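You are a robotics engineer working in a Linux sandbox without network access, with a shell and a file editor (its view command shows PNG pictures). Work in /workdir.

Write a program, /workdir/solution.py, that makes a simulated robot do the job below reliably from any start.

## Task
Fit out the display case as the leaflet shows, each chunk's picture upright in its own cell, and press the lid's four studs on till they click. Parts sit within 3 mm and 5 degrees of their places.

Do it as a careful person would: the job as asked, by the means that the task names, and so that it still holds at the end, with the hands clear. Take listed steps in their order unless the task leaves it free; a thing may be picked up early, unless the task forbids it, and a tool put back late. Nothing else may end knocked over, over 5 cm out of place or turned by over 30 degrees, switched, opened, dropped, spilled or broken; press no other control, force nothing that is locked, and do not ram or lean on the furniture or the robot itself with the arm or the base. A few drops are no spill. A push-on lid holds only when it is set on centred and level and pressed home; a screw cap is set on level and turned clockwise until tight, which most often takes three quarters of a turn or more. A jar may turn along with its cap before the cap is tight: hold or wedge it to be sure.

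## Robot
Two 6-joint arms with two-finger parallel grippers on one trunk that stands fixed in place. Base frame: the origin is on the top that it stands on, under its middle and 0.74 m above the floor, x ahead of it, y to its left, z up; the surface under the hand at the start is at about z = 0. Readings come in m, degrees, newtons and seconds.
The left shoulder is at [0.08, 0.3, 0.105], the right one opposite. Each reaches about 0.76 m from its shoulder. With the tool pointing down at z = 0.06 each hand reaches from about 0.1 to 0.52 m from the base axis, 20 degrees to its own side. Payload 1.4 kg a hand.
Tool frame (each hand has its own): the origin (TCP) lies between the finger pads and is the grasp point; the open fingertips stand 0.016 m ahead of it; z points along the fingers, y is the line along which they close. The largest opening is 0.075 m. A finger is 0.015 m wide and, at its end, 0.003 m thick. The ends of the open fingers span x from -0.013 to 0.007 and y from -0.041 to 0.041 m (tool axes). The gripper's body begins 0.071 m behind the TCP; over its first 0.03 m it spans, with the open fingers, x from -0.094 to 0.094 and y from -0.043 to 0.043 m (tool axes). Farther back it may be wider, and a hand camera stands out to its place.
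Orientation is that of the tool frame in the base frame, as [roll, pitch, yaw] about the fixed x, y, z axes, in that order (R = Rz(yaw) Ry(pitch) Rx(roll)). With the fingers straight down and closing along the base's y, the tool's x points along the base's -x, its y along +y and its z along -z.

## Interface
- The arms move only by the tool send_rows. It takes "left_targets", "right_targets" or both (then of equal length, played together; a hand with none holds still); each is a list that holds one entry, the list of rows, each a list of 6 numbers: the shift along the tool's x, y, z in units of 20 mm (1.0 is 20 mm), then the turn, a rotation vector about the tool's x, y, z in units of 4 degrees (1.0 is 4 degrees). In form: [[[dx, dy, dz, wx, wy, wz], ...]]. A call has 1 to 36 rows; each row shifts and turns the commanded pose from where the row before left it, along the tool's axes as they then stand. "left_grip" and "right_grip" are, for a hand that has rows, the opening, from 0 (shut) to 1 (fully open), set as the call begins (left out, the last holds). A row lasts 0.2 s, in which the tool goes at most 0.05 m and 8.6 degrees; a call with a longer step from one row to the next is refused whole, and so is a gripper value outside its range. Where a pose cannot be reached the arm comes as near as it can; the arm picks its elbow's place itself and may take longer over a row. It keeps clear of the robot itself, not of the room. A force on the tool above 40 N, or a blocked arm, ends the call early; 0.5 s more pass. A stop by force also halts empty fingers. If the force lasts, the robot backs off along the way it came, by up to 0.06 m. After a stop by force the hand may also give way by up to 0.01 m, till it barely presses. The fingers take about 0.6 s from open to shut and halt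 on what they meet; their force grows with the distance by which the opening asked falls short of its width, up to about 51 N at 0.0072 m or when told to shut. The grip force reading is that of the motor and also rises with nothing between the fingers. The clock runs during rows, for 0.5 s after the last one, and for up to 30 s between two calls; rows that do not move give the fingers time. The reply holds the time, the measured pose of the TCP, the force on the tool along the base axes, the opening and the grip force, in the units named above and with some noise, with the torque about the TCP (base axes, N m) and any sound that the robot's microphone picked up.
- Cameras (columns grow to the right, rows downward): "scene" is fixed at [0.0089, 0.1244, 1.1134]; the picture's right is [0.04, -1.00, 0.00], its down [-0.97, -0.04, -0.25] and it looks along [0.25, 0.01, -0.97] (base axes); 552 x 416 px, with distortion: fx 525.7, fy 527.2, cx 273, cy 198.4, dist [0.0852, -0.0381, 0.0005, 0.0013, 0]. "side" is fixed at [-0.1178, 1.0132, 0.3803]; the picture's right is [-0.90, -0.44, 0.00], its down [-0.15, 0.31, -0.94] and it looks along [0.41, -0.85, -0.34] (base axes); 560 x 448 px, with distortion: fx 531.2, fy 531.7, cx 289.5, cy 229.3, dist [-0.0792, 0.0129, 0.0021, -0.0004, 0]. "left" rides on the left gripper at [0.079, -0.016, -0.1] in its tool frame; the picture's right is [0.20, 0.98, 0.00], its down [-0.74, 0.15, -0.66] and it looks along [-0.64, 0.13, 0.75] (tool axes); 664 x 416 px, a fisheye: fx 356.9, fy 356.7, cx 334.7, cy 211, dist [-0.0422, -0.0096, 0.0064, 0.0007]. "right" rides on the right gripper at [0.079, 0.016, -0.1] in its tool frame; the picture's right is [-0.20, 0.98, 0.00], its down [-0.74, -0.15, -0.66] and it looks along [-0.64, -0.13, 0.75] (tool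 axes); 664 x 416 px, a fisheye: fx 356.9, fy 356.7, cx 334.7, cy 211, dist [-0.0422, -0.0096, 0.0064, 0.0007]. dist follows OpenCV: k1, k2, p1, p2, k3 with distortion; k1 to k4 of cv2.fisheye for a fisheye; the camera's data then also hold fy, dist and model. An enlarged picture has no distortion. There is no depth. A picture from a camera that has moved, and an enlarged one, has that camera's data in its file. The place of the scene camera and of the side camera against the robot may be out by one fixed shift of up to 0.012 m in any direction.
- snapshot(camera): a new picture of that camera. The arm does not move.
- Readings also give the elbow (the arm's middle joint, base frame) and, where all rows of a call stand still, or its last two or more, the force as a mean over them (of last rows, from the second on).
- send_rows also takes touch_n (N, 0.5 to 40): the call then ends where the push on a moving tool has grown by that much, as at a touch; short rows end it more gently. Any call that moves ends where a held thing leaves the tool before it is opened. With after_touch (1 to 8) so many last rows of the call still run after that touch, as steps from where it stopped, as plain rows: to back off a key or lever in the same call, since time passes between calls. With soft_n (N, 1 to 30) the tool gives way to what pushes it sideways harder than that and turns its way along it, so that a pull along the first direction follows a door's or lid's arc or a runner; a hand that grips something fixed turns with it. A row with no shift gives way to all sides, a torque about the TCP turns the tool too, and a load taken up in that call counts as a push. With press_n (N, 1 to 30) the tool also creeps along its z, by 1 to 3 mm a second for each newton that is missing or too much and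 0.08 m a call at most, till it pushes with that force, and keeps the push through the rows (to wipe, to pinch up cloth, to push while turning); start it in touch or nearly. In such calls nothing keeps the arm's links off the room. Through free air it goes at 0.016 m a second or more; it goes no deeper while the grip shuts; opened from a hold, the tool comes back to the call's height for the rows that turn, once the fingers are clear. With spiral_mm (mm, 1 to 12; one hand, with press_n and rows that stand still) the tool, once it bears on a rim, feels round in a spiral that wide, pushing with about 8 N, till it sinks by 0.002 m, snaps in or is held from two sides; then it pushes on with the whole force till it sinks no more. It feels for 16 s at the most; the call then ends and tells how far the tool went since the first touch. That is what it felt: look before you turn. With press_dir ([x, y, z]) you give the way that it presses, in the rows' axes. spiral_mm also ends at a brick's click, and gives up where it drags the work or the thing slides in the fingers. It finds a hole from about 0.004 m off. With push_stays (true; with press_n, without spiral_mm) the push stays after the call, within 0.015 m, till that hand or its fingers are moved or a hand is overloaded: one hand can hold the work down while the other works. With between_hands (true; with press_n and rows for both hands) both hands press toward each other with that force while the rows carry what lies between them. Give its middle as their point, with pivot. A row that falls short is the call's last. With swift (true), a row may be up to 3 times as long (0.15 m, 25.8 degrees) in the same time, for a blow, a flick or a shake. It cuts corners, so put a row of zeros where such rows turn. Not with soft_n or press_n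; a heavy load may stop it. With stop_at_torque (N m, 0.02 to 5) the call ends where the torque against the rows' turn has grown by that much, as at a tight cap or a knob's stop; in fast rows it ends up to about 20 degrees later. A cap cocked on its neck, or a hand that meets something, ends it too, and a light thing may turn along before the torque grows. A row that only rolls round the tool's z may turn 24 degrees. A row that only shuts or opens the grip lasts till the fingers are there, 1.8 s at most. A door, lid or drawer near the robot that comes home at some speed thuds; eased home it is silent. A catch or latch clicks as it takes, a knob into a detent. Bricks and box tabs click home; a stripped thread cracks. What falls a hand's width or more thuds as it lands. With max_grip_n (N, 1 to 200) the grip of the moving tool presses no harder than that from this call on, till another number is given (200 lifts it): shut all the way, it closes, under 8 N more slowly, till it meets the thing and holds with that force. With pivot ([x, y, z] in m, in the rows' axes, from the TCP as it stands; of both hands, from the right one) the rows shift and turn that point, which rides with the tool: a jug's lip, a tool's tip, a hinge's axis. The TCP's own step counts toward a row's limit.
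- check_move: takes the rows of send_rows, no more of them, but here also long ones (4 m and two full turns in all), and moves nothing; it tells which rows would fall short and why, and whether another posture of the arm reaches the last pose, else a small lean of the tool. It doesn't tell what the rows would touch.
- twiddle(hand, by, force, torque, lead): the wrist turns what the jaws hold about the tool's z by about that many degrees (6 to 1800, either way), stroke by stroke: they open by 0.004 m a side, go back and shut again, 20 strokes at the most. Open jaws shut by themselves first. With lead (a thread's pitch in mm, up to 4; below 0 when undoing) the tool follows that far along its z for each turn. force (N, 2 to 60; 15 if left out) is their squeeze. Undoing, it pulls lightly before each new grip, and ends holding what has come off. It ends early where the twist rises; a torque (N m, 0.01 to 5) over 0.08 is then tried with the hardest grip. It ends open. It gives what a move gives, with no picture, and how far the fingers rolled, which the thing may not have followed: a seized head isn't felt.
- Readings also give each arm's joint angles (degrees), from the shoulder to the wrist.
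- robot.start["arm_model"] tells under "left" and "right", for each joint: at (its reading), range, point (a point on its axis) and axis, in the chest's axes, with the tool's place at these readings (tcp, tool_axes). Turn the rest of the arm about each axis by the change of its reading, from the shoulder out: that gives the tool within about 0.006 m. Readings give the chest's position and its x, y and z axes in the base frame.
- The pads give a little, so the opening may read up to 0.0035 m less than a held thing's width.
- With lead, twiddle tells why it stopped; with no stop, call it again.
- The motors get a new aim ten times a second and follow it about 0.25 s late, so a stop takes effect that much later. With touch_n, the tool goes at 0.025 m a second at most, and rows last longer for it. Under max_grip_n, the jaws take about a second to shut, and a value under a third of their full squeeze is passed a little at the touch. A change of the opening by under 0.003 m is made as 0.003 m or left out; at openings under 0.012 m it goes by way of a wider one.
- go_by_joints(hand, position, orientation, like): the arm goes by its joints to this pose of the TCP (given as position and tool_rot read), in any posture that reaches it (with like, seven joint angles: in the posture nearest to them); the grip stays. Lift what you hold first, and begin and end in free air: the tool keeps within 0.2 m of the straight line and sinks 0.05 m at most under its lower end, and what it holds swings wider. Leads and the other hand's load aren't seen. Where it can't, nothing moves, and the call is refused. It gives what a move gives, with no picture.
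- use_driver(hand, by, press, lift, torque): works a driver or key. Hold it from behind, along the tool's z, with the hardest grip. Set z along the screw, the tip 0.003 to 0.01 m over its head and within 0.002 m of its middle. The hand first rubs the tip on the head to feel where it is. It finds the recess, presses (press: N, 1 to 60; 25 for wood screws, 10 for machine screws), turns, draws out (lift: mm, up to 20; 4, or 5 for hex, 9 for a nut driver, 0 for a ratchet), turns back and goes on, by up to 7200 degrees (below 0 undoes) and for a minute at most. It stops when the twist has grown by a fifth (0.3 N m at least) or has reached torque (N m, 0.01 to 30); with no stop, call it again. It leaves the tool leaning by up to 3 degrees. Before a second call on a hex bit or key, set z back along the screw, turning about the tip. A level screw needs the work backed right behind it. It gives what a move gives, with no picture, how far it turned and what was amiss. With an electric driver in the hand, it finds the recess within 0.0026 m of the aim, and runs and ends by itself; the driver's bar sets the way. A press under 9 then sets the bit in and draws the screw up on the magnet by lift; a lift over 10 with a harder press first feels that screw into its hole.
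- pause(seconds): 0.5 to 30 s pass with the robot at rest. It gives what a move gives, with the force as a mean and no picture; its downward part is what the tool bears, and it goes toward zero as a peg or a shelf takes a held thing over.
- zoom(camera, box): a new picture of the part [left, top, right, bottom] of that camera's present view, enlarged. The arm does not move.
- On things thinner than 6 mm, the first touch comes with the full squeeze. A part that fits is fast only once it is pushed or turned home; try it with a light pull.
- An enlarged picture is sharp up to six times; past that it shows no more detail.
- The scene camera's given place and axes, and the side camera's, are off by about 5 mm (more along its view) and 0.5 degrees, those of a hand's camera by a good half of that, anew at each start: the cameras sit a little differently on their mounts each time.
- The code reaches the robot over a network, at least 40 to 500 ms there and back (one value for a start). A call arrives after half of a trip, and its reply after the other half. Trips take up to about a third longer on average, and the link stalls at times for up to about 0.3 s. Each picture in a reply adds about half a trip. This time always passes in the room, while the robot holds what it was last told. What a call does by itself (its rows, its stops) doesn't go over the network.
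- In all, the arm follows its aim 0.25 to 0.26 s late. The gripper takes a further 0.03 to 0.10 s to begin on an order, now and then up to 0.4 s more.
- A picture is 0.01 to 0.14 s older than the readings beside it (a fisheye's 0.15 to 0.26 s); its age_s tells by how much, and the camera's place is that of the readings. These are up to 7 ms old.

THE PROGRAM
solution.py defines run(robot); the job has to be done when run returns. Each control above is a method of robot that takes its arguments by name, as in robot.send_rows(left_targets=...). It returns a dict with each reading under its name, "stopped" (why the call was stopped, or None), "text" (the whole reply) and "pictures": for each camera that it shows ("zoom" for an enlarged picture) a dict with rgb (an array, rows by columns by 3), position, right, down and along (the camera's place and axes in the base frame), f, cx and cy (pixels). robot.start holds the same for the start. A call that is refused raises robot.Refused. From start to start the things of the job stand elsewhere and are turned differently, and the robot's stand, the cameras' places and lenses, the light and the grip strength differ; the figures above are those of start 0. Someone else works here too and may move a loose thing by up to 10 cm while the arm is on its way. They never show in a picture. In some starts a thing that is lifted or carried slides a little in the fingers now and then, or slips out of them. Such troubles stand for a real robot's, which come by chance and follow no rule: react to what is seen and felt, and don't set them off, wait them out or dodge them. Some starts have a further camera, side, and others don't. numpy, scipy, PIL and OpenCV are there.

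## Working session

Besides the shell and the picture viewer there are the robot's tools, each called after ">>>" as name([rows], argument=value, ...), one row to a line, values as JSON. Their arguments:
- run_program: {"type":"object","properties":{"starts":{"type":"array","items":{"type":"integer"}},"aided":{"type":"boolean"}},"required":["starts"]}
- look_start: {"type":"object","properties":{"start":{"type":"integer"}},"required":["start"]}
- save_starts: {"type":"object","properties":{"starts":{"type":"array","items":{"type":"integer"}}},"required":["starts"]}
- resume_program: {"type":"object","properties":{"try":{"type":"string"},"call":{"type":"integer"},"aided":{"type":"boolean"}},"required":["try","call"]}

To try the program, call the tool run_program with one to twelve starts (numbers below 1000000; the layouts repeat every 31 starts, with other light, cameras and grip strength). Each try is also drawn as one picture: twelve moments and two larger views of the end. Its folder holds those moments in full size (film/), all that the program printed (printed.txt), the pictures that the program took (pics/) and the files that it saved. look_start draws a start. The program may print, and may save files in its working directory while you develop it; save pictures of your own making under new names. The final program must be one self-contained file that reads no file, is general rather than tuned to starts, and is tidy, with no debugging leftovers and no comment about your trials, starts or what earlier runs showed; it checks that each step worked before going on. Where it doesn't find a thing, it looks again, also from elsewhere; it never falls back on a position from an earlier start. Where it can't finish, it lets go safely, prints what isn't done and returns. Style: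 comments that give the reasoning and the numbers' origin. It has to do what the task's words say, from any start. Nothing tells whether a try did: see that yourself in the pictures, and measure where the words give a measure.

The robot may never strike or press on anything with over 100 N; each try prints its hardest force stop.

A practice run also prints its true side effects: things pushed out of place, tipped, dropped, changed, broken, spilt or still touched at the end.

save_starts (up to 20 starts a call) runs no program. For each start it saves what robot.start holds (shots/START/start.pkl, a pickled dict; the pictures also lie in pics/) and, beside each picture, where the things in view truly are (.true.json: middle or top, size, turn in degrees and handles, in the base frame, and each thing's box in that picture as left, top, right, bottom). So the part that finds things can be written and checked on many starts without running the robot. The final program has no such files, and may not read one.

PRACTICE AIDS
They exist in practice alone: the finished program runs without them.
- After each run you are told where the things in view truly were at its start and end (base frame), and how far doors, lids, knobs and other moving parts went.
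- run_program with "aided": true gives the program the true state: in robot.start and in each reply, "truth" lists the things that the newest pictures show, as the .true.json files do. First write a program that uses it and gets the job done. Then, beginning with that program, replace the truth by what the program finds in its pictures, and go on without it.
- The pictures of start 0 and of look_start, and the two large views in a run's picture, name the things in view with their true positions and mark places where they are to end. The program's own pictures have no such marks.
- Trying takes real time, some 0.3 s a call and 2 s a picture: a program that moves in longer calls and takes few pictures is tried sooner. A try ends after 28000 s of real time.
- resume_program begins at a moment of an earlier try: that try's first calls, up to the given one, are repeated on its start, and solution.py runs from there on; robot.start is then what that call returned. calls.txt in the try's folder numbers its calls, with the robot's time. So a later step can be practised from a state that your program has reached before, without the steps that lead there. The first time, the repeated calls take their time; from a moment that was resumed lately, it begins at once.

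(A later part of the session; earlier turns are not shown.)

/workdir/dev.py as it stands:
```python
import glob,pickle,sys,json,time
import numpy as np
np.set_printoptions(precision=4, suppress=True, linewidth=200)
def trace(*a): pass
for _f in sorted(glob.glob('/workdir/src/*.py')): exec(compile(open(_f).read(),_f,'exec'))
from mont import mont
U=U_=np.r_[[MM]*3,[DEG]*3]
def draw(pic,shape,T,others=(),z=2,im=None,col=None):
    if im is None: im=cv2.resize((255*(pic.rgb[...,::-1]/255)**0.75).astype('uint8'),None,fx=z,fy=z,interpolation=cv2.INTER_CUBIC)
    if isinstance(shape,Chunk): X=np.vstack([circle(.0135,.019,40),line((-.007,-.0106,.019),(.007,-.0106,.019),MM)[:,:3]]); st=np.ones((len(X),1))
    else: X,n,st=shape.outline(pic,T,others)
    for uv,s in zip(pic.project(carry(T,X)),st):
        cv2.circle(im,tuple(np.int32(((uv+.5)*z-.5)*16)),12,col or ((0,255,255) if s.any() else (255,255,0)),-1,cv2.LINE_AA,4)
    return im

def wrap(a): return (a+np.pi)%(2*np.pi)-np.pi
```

```bash
cd /workdir; for d in runs/079_*; do echo "== $d refused $(grep -c refused $d/log.txt) surprises $(grep -c surprise $d/log.txt)"; grep -E "plan|SETBACK|': 200|GOT|DONE|Error|refused" $d/log.txt | awk '/refused/{p="";next} /plan/{if(p)print p; p=$0;next} {if(p)print p; p=""; print}' | head -7 | cut -c5-135; done
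```

```text
== runs/079_start126 refused 11 surprises 0
  27 plan green chunk at [ 0.13 -0.35  0.  ] taking 2.82 direct 2.82 right tilt 31 None
  35   send r 5 {'max_grip_n': 200, 'right_grip': 0.0} [ 126.7 -358.8   33.1] F [1.12, -0.24, 4.75] gap 0.0338 
  43 SETBACK#1 the right arm was held up @ fetch set_aside put_down withdraw move follow
  51 plan green chunk at [ 0.23 -0.28  0.  ] taking 0.71 direct 0.96 right tilt 0 None
  59 GOT green chunk
  65 DONE
== runs/079_start2 refused 27 surprises 0
  30 SETBACK#1 no grip on the green chunk served @ fetch
  30 plan green chunk at [ 0.13 -0.35  0.  ] taking 5.22 direct 5.22 right tilt 35 None
  38   send r 5 {'max_grip_n': 200, 'right_grip': 0.0} [ 118.3 -350.9   39.9] F [2.27, -1.15, 7.24] gap 0.0338 
  40 SETBACK#2 there is no spot to put the green chunk on @ fetch set_aside
  41 SETBACK#3 there is no spot to put the green chunk on @ set_aside
  42 SETBACK#4 there is no spot to put the green chunk on @ fetch set_aside
  43 SETBACK#5 there is no spot to put the green chunk on @ set_aside
== runs/079_start33 refused 26 surprises 0
  36 SETBACK#1 no grip on the green chunk served @ fetch
  36 plan green chunk at [ 0.14 -0.35  0.  ] taking 4.27 direct 4.27 right tilt 30 None
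  44   send r 5 {'max_grip_n': 200, 'right_grip': 0.0} [ 121.4 -355.8   35.1] F [3.15, -1.25, 7.9] gap 0.0351 
  59 plan green chunk at [ 0.15  0.07 -0.  ] taking 0.68 direct 0.98 right tilt 5 None
  67 GOT green chunk
  73 DONE
== runs/079_start95 refused 13 surprises 0
  38 plan green chunk at [ 0.14 -0.35  0.  ] taking 2.46 direct 2.46 right tilt 27 None
  46   send r 5 {'max_grip_n': 200, 'right_grip': 0.0} [ 124.2 -359.3   32.2] F [0.84, 0.3, 2.99] gap 0.0342 
  49 SETBACK#1 the right arm was held up @ fetch set_aside put_down travel follow
  56 plan green chunk at [ 0.22 -0.37  0.  ] taking 0.22 direct 1.47 right tilt 5 None
  64 GOT green chunk
  70 DONE
```

```bash
cd /workdir && cat build.sh && ls src src_bak70 && wc -l src/* && cat st.py
```

```text
#!/bin/bash
# build.sh final | exp-name
cd /workdir
if [ "$1" = final ]; then cat src/*.py | grep -v '^ *trace(' > ${2:-solution.py}; python -m py_compile ${2:-solution.py}
else cat src/*.py exp/trace.py exp/$1.py > solution.py; python -m py_compile solution.py; fi
src:
00_head.py
10_geom.py
20_picture.py
30_shapes.py
40_models.py
45_find.py
50_kin.py
55_hand.py
60_belief.py
65_arm.py
70_room.py
80_parts.py
90_job.py

src_bak70:
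00_head.py
10_geom.py
20_picture.py
30_shapes.py
40_models.py
45_find.py
50_kin.py
55_hand.py
60_belief.py
65_arm.py
70_room.py
80_parts.py
90_job.py
     9 src/00_head.py
   101 src/10_geom.py
    83 src/20_picture.py
   229 src/30_shapes.py
   285 src/40_models.py
   170 src/45_find.py
    61 src/50_kin.py
    70 src/55_hand.py
    89 src/60_belief.py
   223 src/65_arm.py
   482 src/70_room.py
   256 src/80_parts.py
   859 src/90_job.py
  2917 total
# restore(run, n) -> job at setback n
from dev import *
import dev
class R: Refused=KeyError
def restore(run,n):
    d=pickle.load(open(f'runs/{run}/state{n}.pkl','rb')); r=R(); r.start=pickle.load(open(f'runs/{run}/over.pkl','rb'))['start']
    job=Job(r); M=job.belief.members
    for m,s in zip(M,d['S']):
        for k,v in s.items(): setattr(m,k,(None if v is None else job.belief if v==-1 else M[v]) if k in('parent','load') else v)
        if 'lie_name' in s: m.lie=getattr(m,s['lie_name']); m.shape=m.lie.shape
    job.belief.cov,job.mat,job.truth=d['cov'],d['mat'],d['truth']; job.regroup(); job.front_known=True
    return job
def dry(job):
    np.set_printoptions(precision=3,suppress=True,linewidth=200)
    for a in job.arms:
        def fol(path,step=0,gap=None,free=True,a=a):
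            print('follow',a.side,len(path),(path[-1]/DEG).round()); a.q=path[-1]-a.misreading(path[-1])
        a.follow=fol; a.allows=lambda *x:True
    return job.arms
```

```bash
cd /workdir && cat src/90_job*
```

```text
# ---------------------------------------------------------------- the job

DETOUR = 2.5        # the cost of putting a part down and taking it anew; a hand tilted by 22 degrees costs 1
BEARS = 9           # newtons; an upward force on a hand beyond this is more than its joints' friction

# How a divider is threaded in: one end is dipped and rubbed till it finds its slot; pushed to that slot's back, it sets
# the other end right. Key rows: number, shift lengthwise, each end's height over the rim (mm), how widely each is rubbed.
THREADING = np.array([(0, 0, 6, 6, 0, 0), (4, 2.5, 2, 12, 0, 0), (9, 2.5, -2, 9, 0.3, 0), (15, 2.5, -3, 8, 1, 0),
                      (24, 2.5, -4, 7, 1, 0), (28, 2, -7, 6, 0.3, 0), (35, -3, -7, 6, 0.3, 0), (38, -3.5, -7, 2, 0, 0),
                      (43, -4, -7, -2, 0, 0.3), (49, -4, -7, -3, 0, 1), (58, -4, -7, -4, 0, 1), (64, -1, -8, -8, 0, 0)])


class Job(Room):
    def __init__(self, robot):
        super().__init__(robot)
        self.case = case = Case(self.belief, "case", None)
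        self.leaflet, self.rack = Leaflet(self.belief, "leaflet", LEAFLET), Rack(self.belief, "rack", None)
        self.dividers = [LongDivider("long divider", case, pose(FLOOR * UP), self.rack, RACK_SEATS[0])]
        self.dividers += [ShortDivider(f"short divider {k}", case, standing(x * CELL_PITCH, 0, np.pi / 2, FLOOR),
                                       self.rack, RACK_SEATS[k]) for k, x in enumerate((0, -1, 1), 1)]
        self.chunks = [ChunkPart(colour, case, standing((k % 4 - 1.5) * CELL_PITCH, (0.5 - k // 4) * ROW_PITCH, 0, FLOOR))
                       for k, colour in enumerate(CHUNKS)]
        self.lid = LidPart("lid", case, pose(RIM * UP))
        self.studs = [Stud(f"stud {k}", Pin(case, place), pose(LID_THICKNESS * UP)) for k, place in enumerate(PINS, 1)]
        self.parts = self.dividers + self.chunks + [self.lid] + self.studs      # in the leaflet's order
        self.regroup()
        self.things = [self.case, self.leaflet, self.rack] + self.parts
        self.front_known = False

    def regroup(self):
        """A divider that is not being dealt with counts as a part of the rack or case that it stands in."""
        for holder, shape in (self.rack, rack_shape), (self.case, case_shape):
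            holder.shape = shape([(d.shape, d.local) for d in self.dividers if d.parent is holder and not d.known])

    # ---- finding things

    def survey(self):
        picture = self.overview()
        self.search([thing for thing in self.things if thing not in self.dividers], picture)
        if self.case.known:
            self.read_nameplate(picture)

    def search(self, wanted, picture, area=TABLE):
        """Find these things in a picture and, as long as any is missing, through the hands' cameras."""
        unseen = from_above(picture, 0, 0.03, np.clip(area, *self.mat))[0].reshape(-1, 3)
        for _ in range(15):
            wanted = [thing for thing in wanted if not self.find(thing, picture, area)]
            if not wanted or not len(unseen):
                break
            picture, shown = self.look_from_elsewhere(unseen)
            if picture is None:
                break
            self.take_bearings(picture, wanted)     # lest known things be taken for missing ones
            unseen = unseen[~shown]
        return not wanted

    def take_bearings(self, picture, missing=()):
        """A hand's camera may be degrees off; the known things in its view set it right."""
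        for thing in [self.case, self.rack] + self.chunks + self.studs:
            if thing.known and thing.parent is self.belief and thing not in missing:
                picture.T, points = self.cameras[picture.camera].T, carry(thing.T, thing.shape.spread_points(1, 0.03))
                covered = self.hidden(picture.camera, points, self.solids([thing], self.arms))
                if (picture.inside(picture.pixel(points), 20) & ~covered).mean() > (0.3 if thing is self.case else 0.7):
                    self.measure(thing, picture, spread(0.2 * MM, 0))
        return picture

    def read_nameplate(self, picture):
        """Settle which long side is the front, if either shows well: the brass plate is yellower than the wood beside it."""
        picture.T, eye = self.cameras[picture.camera].T, (inverse(self.case.T) @ picture.T)[:3, 3]
        side = np.sign(eye[1])
        x = np.r_[np.arange(-38, 39, 2), np.arange(55, 94, 2), np.arange(-93, -54, 2)]
        points = carry(self.case.T, box(x, [72 * side], (14, 17, 20)))
        uv = picture.pixel(points)
        shows = picture.inside(uv) & ~self.hidden(picture.camera, points, self.solids([self.case], self.arms))
        plate = np.repeat(np.abs(x) < 45, 3)
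        if unit(eye - [0, 0.072 * side, 0])[1] * side < 0.3 or min(shows[plate].mean(), shows[~plate].mean()) < 0.3:
            return
        blue = tint(picture.sample(uv))[:, 1]
        yellower = np.median(blue[shows & ~plate]) - np.median(blue[shows & plate])
        trace("nameplate", picture.camera, side, yellower)
        self.front_known = yellower > 0.25 or abs(yellower) < 0.08
        if self.front_known and (yellower > 0.25) == (side > 0):
            self.case.local = self.case.local @ HALF_TURN
            self.belief.loosen(self.case, np.zeros((6, 6)), [-1, -1, 1, -1, -1, 1])

    def find_front(self):
        points = box(range(-75, 76, 15), (-72, 72), (17,))
        for _ in range(4):
            if self.front_known:
                return
            facing = np.outer(np.sign(points[:, 1]), self.case.T[:3, 1])
            picture, shown = self.look_from_elsewhere(carry(self.case.T, points), facing)
            if picture is None:
                break
            if self.track(self.case, picture):
                self.read_nameplate(picture)
                points = points[~shown]
            else:
                self.find_again(self.case)
        if not self.front_known:
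            raise Setback("the nameplate was not seen")

    def track(self, thing, picture):
        """Measure a thing where it is expected, or else a good way around there."""
        slacks = (spread([size, size, 0], [0, 0, size / thing.shape.radius]) for size in (0.3 * MM, 8 * MM))
        return self.measure(thing, picture, *(in_own_axes(thing.T, slack) for slack in slacks))

    def find_again(self, thing):
        """Look for a thing that is not where it was: nearby first, then all over the table."""
        near = thing.surroundings()
        corners = block(near[:, 0], near[:, 1], (0, 0.04))
        around = np.vstack([circle(share * (0.15 + thing.reach), 0) for share in (0.1, 0.25, 0.4, 0.6, 1)])
        for arm in self.arms:
            if not arm.load:
                self.park(arm, thing.T[:3, 3] + around)
        if not self.search([thing], self.close_up("scene", corners), near) and not self.search([thing], self.sharp_scene()):
            thing.handled = thing in self.parts         # something may have knocked it over
            raise Setback(f"the {thing.name} was not found")

    def sight(self, thing, picture):
        """Measure a thing on the table from the hand. If it has been moved, find it and have the step planned anew."""
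        expected = thing.T
        if not self.track(thing, picture) and not self.find(thing, picture, thing.surroundings()):
            self.find_again(thing)
            raise Setback(f"the {thing.name} was not where it had been")
        self.expect(thing, expected)

    def expect(self, thing, T):
        change = apart(T, thing.T)
        if length(change[:3]) > 0.025 or length(change[3:]) > 25 * DEG:
            raise Setback(f"the {thing.name} was not where it had been")

    # ---- choosing hand and grip

    def rate(self, part, arm, T, rise, gap):
        """For each of these tool poses, the cost of holding the part there and of getting there from above."""
        cost = arm.strain(T) + arm.strain(over(T, rise)) + arm.strain(shifted(T, rise * UP)) / 9
        able = np.flatnonzero(np.isfinite(cost))
        checks = [(T, 0.3 * MM, 3 * MM), (over(T, rise), 3 * MM, 0.02)]
        if isinstance(part.lie, Cornered):      # a little higher, the table no longer counts as the nearest thing
            checks.append((shifted(T, 0.01 * UP), 0, 0.011))
        for poses, least, plenty in checks if len(able) else ():
            room = self.clearance(arm, joints_for(arm.side, poses[able]), gap, without=[part], beside=[])
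            cost[able] += np.where(room > least, 2 * np.maximum(1 - room / plenty, 0) ** 2, np.inf)
        return cost

    def rise_of(self, part):
        return part.depth if part.handled else 0.02 if part.shape.radius > 0.05 else 0.004

    def seat_costs(self, part):
        """For each hand and each grip on the upright part, the cost of bringing it to its seat."""
        lie, costs = part.upright, []
        for arm in self.arms:
            seats = [part.seat] if part in self.studs else part.seats
            each = np.array([self.rate(part, arm, part.site.T @ seat @ lie.grips, part.depth, lie.width[1] + MM)
                             for seat in seats])
            if part in self.studs:      # round, so any grip at the same tilt serves for all
                each = np.tile(each.reshape(len(part.seats), -1), len(part.seats))
            costs.append(each.min(0) + part.fitting_costs)
        return np.array(costs)

    def onward_costs(self, part):
        """For each hand and each grip on a part as it lies, the cost of going on from there."""
        if isinstance(part.lie, Cornered):
            return np.zeros((2, len(part.lie.grips)))
        if isinstance(part.lie, Tipped):
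            return np.array([[0 if part.lie.can_roll(grip) else np.inf for grip in part.lie.grips]] * 2)
        seating = self.seat_costs(part)
        if part.lie is part.upright:
            return seating
        passing = [(taking_over(grip, part.upright.grips) + part.upright.costs).min() for grip in part.lie.grips]
        return passing + np.minimum(seating.min(1, keepdims=True)[::-1], DETOUR)        # the other hand then fits it

    def plan(self, part, aside):
        """The hand, grip and opening to take a part with and, if it is to go aside or cannot well go on from there,
        the pose on the table to bring it to first: from there it is taken anew, by either hand. None if no grip fits."""
        best, least = None, np.inf
        for lie, opening, cost in part.ways_to_take():
            if cost < least:
                taking = lie.costs + [self.rate(part, arm, part.T @ lie.grips, self.rise_of(part), opening) for arm in self.arms]
                if cost + taking.min() < least:
                    best, least = (lie, opening, taking), cost + taking.min()
        if not best:
            return None
        lie, opening, taking = best
        part.lie = lie
        onward = self.onward_costs(part)
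        direct = taking + (np.inf if aside else onward)
        relay = direct.min() > taking.min() + DETOUR and self.relay(
            part, (lie.T @ lie.grips, taking), (lie.T @ lie.grips, onward + lie.costs), direct.min() - DETOUR)
        if not relay and np.isinf(direct.min()):
            raise Setback(f"no hand can bring the {part.name} any further")
        k, g, spot = relay or (*np.unravel_index(direct.argmin(), direct.shape), None)
        trace("plan", part.name, "at", part.T[:3, 3], "taking %.2f direct %.2f" % (taking[k, g], direct.min()), self.arms[k].side, "tilt %.0f" % (180 - lean_of(part.T @ lie.grips[g]) / DEG), None if spot is None else spot[:2, 3])
        return self.arms[k], lie.grips[g], opening, spot @ lie.T if relay else None

    def relay(self, part, leaving, retaking, bound=np.inf):
        """The cheapest hand, grip and spot on the mat to leave a part at for taking it anew, if any is under the bound.
        Each of the two is given as tool poses over the spot, and their costs so far for each hand."""
        if np.isinf(leaving[1].min() + retaking[1].min()):
            return None
        spots, crowding = self.free_spots(part)
        rough, best = crowding.copy(), None
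        for grips, costs in leaving, retaking:
            useful = costs < costs.min() + 1.0
            rough += np.hstack([arm.strain(spots[:, None] @ grips[some]) + cost[some]
                                for arm, some, cost in zip(self.arms, useful, costs)]).min(1)
        for count, s in enumerate(np.argsort(rough)[:150]):
            if rough[s] >= bound or (count > 8 and bound < rough[s] + 0.5):
                break
            first, second = (costs + [self.rate(part, arm, spots[s] @ grips, 0.02, part.lie.opening) for arm in self.arms]
                             for grips, costs in (leaving, retaking))
            if first.min() + second.min() + crowding[s] < bound:
                bound, best = first.min() + second.min() + crowding[s], (*np.unravel_index(first.argmin(), first.shape), spots[s])
        return best

    def free_spots(self, part):
        """Poses on the mat where a part could be put down, and a cost for being near other things or far off."""
        turns = range(0, 360, 30) if part not in self.studs else range(0, 360, 45)
        spots = np.array([standing(x, y, yaw * DEG) for x in np.arange(0.15, 0.5, 0.035)
                          for y in np.arange(-0.49, 0.6, 0.035) for yaw in turns])
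        way = np.linalg.norm(spots[:, None, :2, 3] - [part.T[:2, 3], self.case.T[:2, 3]], axis=2)
        foot = np.unique((carry(part.lie.T, part.shape.spread_points(1, 0.035)) * [1, 1, 0]).round(6), axis=0) + 2 * MM * UP
        points = foot @ spots[:, :3, :3].transpose(0, 2, 1) + spots[:, None, :3, 3]
        room = np.minimum(points[..., :2] - self.mat[0], self.mat[1] - points[..., :2]).min((1, 2))
        for shape, T in self.solids([part]):
            distance = np.linalg.norm(spots[:, :3, 3] - carry(T, shape.middle), axis=1)
            near = (room > 0.02) & (distance < shape.radius + part.shape.radius + 0.05)
            room[near] = np.minimum(room[near], shape.clearance(T, points[near]).min(1))
        free = room > 0.02
        return spots[free], (np.maximum(1 - room / 0.05, 0) + 0.5 * way.sum(1))[free]

    # ---- taking, handing over and putting down

    def take(self, arm, part, grip, opening):
        lie, rise = part.lie, self.rise_of(part)
        self.travel(arm, joints_for(arm.side, over(part.T @ grip, rise)), opening)
        self.sight_part(arm, part)
        # A second look with the fingertips just above the part leaves only a short way to go blind.
        T = part.T @ grip
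        clear = carry(lie.T, part.shape.corners)[:, 2].max() + 8 * MM - ((lie.T @ grip)[2, 3] - 0.016)
        near = shifted(T, min(rise, clear) * UP + max(clear - rise, 0) * T[:3, 2] / T[2, 2])
        arm.move(near)
        self.sight_part(arm, part)
        if part in self.studs:
            self.track(part, self.close_up(arm.side, carry(part.T, STUD.corners)))
        T = part.T @ grip
        arm.move(shifted(T, min(rise, clear) * UP), T, step=0.008)
< truncated lines 249-561 >
...VIDER_HEIGHT)))
        raise Setback(f"the {divider.name} did not go down into its slots")

    def level(self, arm, rest):
        """Press a divider that may have tipped in the fingers down just beside its seat, where it comes to lie level."""
        part = arm.load
        sunk = max(-self.height_over(part, rest), 0) + 5 * MM
        for _ in range(2):      # if it has tipped, one end is in twice as deep as its middle
            self.lift_out(arm, sunk)
        arm.move(self.tool_at(part, rest, sunk), step=0.008)
        self.press(arm, 6, [arm.command] * 12)
        part.loosen([MM, 0, 2 * MM], [0, 6 * DEG, 0])
        trace("level", as_six(inverse(rest) @ inverse(self.case.T) @ part.T) / U_)
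        part.assume(part.site, rest, [0.1, 0.1, 0.3 * MM], [1.0, 0.1 * DEG, 1.0])
        arm.move(shifted(arm.T, 6 * MM * UP))

    def set_in(self, arm, seat):
        """Lower a chunk into its cell. If it drifts as it touches down, aim off by that and try again."""
        part, drift = arm.load, np.zeros(3)
        arm.move(self.tool_at(part, seat, part.depth))
        self.see_both(arm)
        arm.move(self.tool_at(part, seat, part.depth), self.tool_at(part, seat, 6 * MM))
        for tolerance in np.array([0.75, 0.8, 0.9, 1.1, 3]) * MM:
            self.line_up(arm, shifted(seat, -drift), 2.5 * MM, 0.6 * MM)
            self.press(arm, 2)
            if abs(self.height_over(part, seat)) > 6 * MM:
                break
            part.loosen([0, 0, MM], 0)          # the floor tells its height better than the size of its picture does
            part.assume(self.case, seat, [0.1, 0.1, 0.2 * MM], 1.0)
            self.see_both(arm)
            off = self.off_seat(part, seat) * [1, 1, 0]
            trace("down", as_six(inverse(seat) @ inverse(part.site.T) @ part.T) / U_)
            if np.abs(off).max() < tolerance:
                return
            drift += 0.6 * off.mean(0)
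        raise Setback(f"the {part.name} did not come down on its place")

    def lay_on(self, arm, seat):
        """Rub the lid about on the pins till its holes find them, whereupon the hand carries its weight again.
        It is then only lowered to the rim: rubbed or pressed there, it would jolt the case under the loose chunks."""
        for size in np.array([1.5, 2, 2.5, 3.5]) * MM:
            self.line_up(arm, seat, PIN_TOP - RIM + 6 * MM, 1.2 * MM)
            arm.move(self.tool_at(self.lid, seat, PIN_TOP - RIM + 2 * MM), free=False)
            arm.send(self.wiggle(arm, size, 36, sink=8 * MM))
            trace("shallow", as_six(inverse(seat) @ inverse(self.case.T) @ self.lid.T) / U_)
            if arm.bearing < 0.3:
                drop = (1.5 * MM - self.height_over(self.lid, seat)) * UP
                arm.send(arm.commands_near([shifted(arm.T, min(k / 5, 1) * drop) for k in range(1, 8)]))
            trace("pressed", as_six(inverse(seat) @ inverse(self.case.T) @ self.lid.T) / U_)
            if self.height_over(self.lid, seat) > 3.3 * MM:     # with one end stuck on top of its pins, it would be 6 mm
                self.press(arm, 1, self.wiggle(arm, 1.5 * MM, 18))
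            self.see_both(arm)
            trace("after wiggle", as_six(inverse(seat) @ inverse(self.case.T) @ self.lid.T) / U_)
            if self.height_over(self.lid, seat) < 3.3 * MM:
                return
            self.lift_out(arm, 0.02)    # higher up, the sheet's edges stand out against the mat again
            self.see_both(arm)
        raise Setback("the lid did not go down over its pins")

    def has_clicked(self, part):
        """The studs go on in their order, so the clicks heard so far tell which are home."""
        return part in self.studs[:max(sum(arm.clicks for arm in self.arms), 0)]

    def push_till_click(self, arm, stud, forces):
        start, pin = arm.T, stud.site.T[:3, 3]
        for force in forces:
            skidded = length(apart(start, arm.T)[:3]) > 9 * MM
            if not (skidded or self.has_clicked(stud)):
                arm.lean_on(pin, force)
                trace("leant", force, apart(start, arm.T) / U_, arm.felt[3:])
        if arm.bearing > 28:        # easing off begins with a last little push
            arm.lean_on(pin, 22)
        arm.ease_off()
        trace("eased", apart(start, arm.T) / U_, arm.felt[3:])

    def slip_on(self, arm, seat, radius):
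        """Set a stud down at its pin, and then round about, till it slips over it and so stands 5 mm lower than on top.
        It is lifted in between, since rubbing it about would drag the case from under the loose chunks."""
        stud, top, drift = arm.load, PIN_JUT, np.zeros(3)
        arm.move(self.tool_at(stud, seat, 0.028))
        self.see_both(arm)
        eye = (inverse(stud.site.T) @ arm.camera.T)[:3, 3]
        for k, aside in enumerate([0, 0, *circle(radius, 0, round(4.5 * radius / MM))]):
            # If the pin's top is met higher than it seemed to be, it lies nearer along the camera's line of sight.
            aim = aside + (top - PIN_JUT) * eye / eye[2]
            self.line_up(arm, shifted(seat, aim - drift), PIN_JUT + 4.5 * MM, 0.5 * MM)
            arm.move(self.tool_at(stud, shifted(seat, aim - drift), PIN_JUT + 1.5 * MM), free=False)
            self.press(arm, 3, [arm.command] * 12)
            off = self.off_seat(stud, seat).mean(0)
            trace("touch", off / MM, "aim", aim / MM, k)
            if off[2] < top - 3 * MM or self.has_clicked(stud):
                return True
            top = max(top, off[2]) if k else off[2]
            drift += (off - aim) * [1, 1, 0] / (k + 1)      # the wrist's friction makes the hand come down askew
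        return False

    def click_on(self, arm, seat):
        if not any(self.slip_on(arm, seat, radius * MM) for radius in (1.3, 2.4)):
            raise Setback(f"the {arm.load.name} did not go over its pin")
        self.push_till_click(arm, arm.load, (11, 17, 22, 26, 28))       # any harder, it slides in the fingers

    def press_home(self, stud):
        """Press a stud that needs more than a grip can give with the shut fingertips, as upright as may be."""
        tools = stud.site.T @ stud.seat @ stud.lie.grips
        costs = 2.5 * stud.lie.costs + stud.fitting_costs + [self.rate(stud, arm, tools, stud.depth, 0) for arm in self.arms]
        k, g = np.unravel_index(costs.argmin(), costs.shape)
        if np.isinf(costs[k, g]):
            stud.fitted = False
            raise Setback(f"no hand can press the {stud.name}")
        arm, R = self.arms[k], tools[g, :3, :3]
        # Their lowest edge goes on the stud's middle. Leaning by over 17 degrees it would skid off, so then
        # their end faces go on the stud's rim.
        low = np.clip(-60 * R[2, 0], -4.5, 4.5)
        tip = np.array([0.5 + low, 0, 15.5] if abs(R[2, 0]) < 0.3 else [0.75 - low, 0, 17.5]) * MM

        def tool(height):
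            return pose(carry(stud.site.T @ stud.seat, (0.016 + height) * UP) - R @ tip, R)

        self.travel(arm, joints_for(arm.side, tool(0.03)), 0)
        self.sight_part(arm, stud)
        if length(apart(stud.site.T, stud.T)[:2]) > 8 * MM or stud.lie is not stud.upright:
            stud.fitted = False
            raise Setback(f"the {stud.name} is not on its pin")
        for _ in range(2):
            arm.settle(tool(9 * MM))
            self.sight(self.case, self.picture(arm.side))
        self.press(arm, 4)
        trace("thumb", apart(tool(0), arm.T) / U_)
        if length(apart(tool(2 * MM), arm.T)[:3]) < 7 * MM:
            self.push_till_click(arm, stud, (12, 20, 26, 31, 35))       # the robot stops at 40 N
        arm.move(shifted(arm.T, 0.03 * UP))
        if not self.has_clicked(stud):
            arm.shunned.append(joints_for(arm.side, tools[g]))
            raise Setback(f"the {stud.name} did not click")

    def lid_is_down(self, picture, seat):
        """From above its height shows poorly, so see whether it fits better down on the rim or up on the pins."""
        fits = []
        for height, slack in (0, 1.5 * MM), (PIN_TOP - RIM, 8 * MM):
            cov = spread([slack, slack, MM], [0.5 * DEG, 0.5 * DEG, slack / 0.2])
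            self.lid.reset(self.case, shifted(seat, height * UP), cov)
            fits.append(self.fit(self.lid, picture, cov))
        down, up = fits
        return down.share > 0.55 and down.count > up.count

    def check_seated(self, arm, part, seat):
        picture = self.picture(arm.side)
        self.sight(self.case, picture)
        if part is self.lid:
            sits = self.lid_is_down(picture, seat)
        else:       # the hand has felt a divider or stud go home, so a poor view of them is no cause for doubt
            seen = self.track(part, picture) or part not in self.chunks
            sits = self.has_clicked(part) or (seen and (np.abs(self.off_seat(part, seat)) < part.tolerance).all())
        trace("left", self, part, seat)
        if not sits:
            raise Setback(f"the {part.name} does not sit in its place")

    def place(self, part):
        if part in self.dividers and part.parent is self.rack:
            part.known = True
            self.regroup()
        arm = self.fetch(part)
        if part is self.lid:                # its edges show well only against the bare mat
            self.see_load(arm, self.picture(arm.side))
        seat = self.bring(arm)
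        if part in self.dividers:
            self.slot_in(arm, seat)
        elif part in self.chunks:
            self.set_in(arm, seat)
        elif part is self.lid:
            self.lay_on(arm, seat)
        else:
            self.click_on(arm, seat)
        self.let_go(arm)
        self.check_seated(arm, part, seat)
        part.fitted = True
        if part not in self.chunks:         # its seat holds it more exactly than it can be seen
            part.reset(part.site, seat, spread([0.3 * MM, 0.3 * MM, 2 * MM if part in self.studs else 0], 0.2 * DEG))
        if part in self.dividers:
            part.known = False
            self.regroup()

    def inspect_chunks(self, limit=2.7 * MM):
        """Look the chunks over; one that has strayed from its place no longer counts as fitted.
        The limits are the task's 3 mm and 5 degrees less my error of measuring."""
        unseen = list(self.chunks)
        for _ in range(3):
            picture, shown = self.look_from_elsewhere(np.array([carry(chunk.T, CHUNK_HEIGHT * UP) for chunk in unseen]))
            if picture is None:
                return
            self.sight(self.case, picture)
            for chunk in list(itertools.compress(unseen, shown)):
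                chunk.loosen([2 * MM, 2 * MM, 0], [0, 0, 2 * DEG])
                if self.track(chunk, picture):
                    unseen.remove(chunk)
                    off = apart(chunk.seat, chunk.local)
                    trace("inspected", chunk.name, off / U_)
                    chunk.fitted = length(off[:2]) < limit and abs(off[5]) < 4.5 * DEG
                elif not self.lid.fitted:       # through the lid, glare may hide it
                    chunk.fitted = False
            if not unseen:
                return

    def lift_lid(self):
        for _ in range(8):
            if self.lid.parent in self.arms:
                self.set_aside(self.lid.parent)
            if not self.lid.known:
                self.find_again(self.lid)
            if self.lid.T[2, 3] < 5 * MM:
                return
            self.take_up(self.lid, aside=True)
        raise Setback("the lid could not be put aside")

    def close_case(self):
        """The chunks stand loose, and a jolt as the lid goes on may shift them. So they are looked over before and after,
        with some of their tolerance kept in hand for the jolts that are yet to come."""
        for attempt in range(4):
            if attempt:
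                self.persist(self.lift_lid)
            self.persist(self.inspect_chunks, 1.8 * MM)
            for part in self.chunks + [self.lid]:
                self.persist(self.install, part)
            self.persist(self.inspect_chunks, (2.1 + 0.2 * attempt) * MM)
            if all(chunk.fitted for chunk in self.chunks):
                return

    def install(self, part):
        part.fitted &= part.parent is part.site         # unless it has been found elsewhere since
        if not part.fitted and not self.has_clicked(part):
            self.place(part)
        if part in self.studs and not self.has_clicked(part):
            self.press_home(part)

    # ---- getting over setbacks

    def back_off(self):
        """Raise the hands, and note if one has lost what it held."""
        for arm in self.arms:
            if arm.has_lost_load():
                arm.load.rest_at(standing(*arm.load.T[:2, 3]), 0.1, 1.0, arm.load.upright)
                arm.load.known, arm.load = False, None
            if arm.T[2, 3] < CARRY_HEIGHT - 0.02:
                with contextlib.suppress(Setback):
                    self.raise_hand(arm, 0.03)

    def persist(self, step, *args):
        """Try a step again after each setback; after every second one, with the part gripped anew."""
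        for attempt in range(16):
            try:
                if attempt:
                    self.back_off()
                for arm in self.arms:
                    if arm.load and attempt % 2 == 0:
                        self.set_aside(arm)
                return step(*args)
            except (Setback, self.robot.Refused) as setback:
                reason = str(setback)
                trace("setback", reason, self)
        raise Setback(reason)

    def work(self):
        self.calibrate_scene_camera(self.lenses["scene"])
        for arm in self.arms:
            self.calibrate_camera(arm)
        self.persist(self.survey)
        self.persist(self.find_front)
        for part in self.dividers + self.chunks:
            self.persist(self.install, part)
        self.close_case()
        for stud in self.studs:
            self.persist(self.install, stud)
        self.persist(self.inspect_chunks)

    def finish(self):
        """Let go of anything still held, fold the arms away, and tell what is left to do."""
        for arm in self.arms:
            with contextlib.suppress(Setback):
                self.persist(self.park, arm)
            if arm.load:        # no spot was found for it, so it is lowered gently onto whatever is below
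                for _ in range(4):
                    self.press(arm, 2, [arm.command] * 30)
                arm.grip(arm.load.lie.opening)
                arm.load = None
                self.back_off()
        return [part.name for part in self.parts if not (self.has_clicked(part) if part in self.studs else part.fitted)]


def run(robot):
    job = Job(robot)
    try:
        job.work()
    except Setback as setback:
        print(f"Giving up: {setback}.")
        job.back_off()
    undone = job.finish()
    print("Not fitted: " + ", ".join(undone) if undone else "The display case is fitted out and its studs have clicked.")
```

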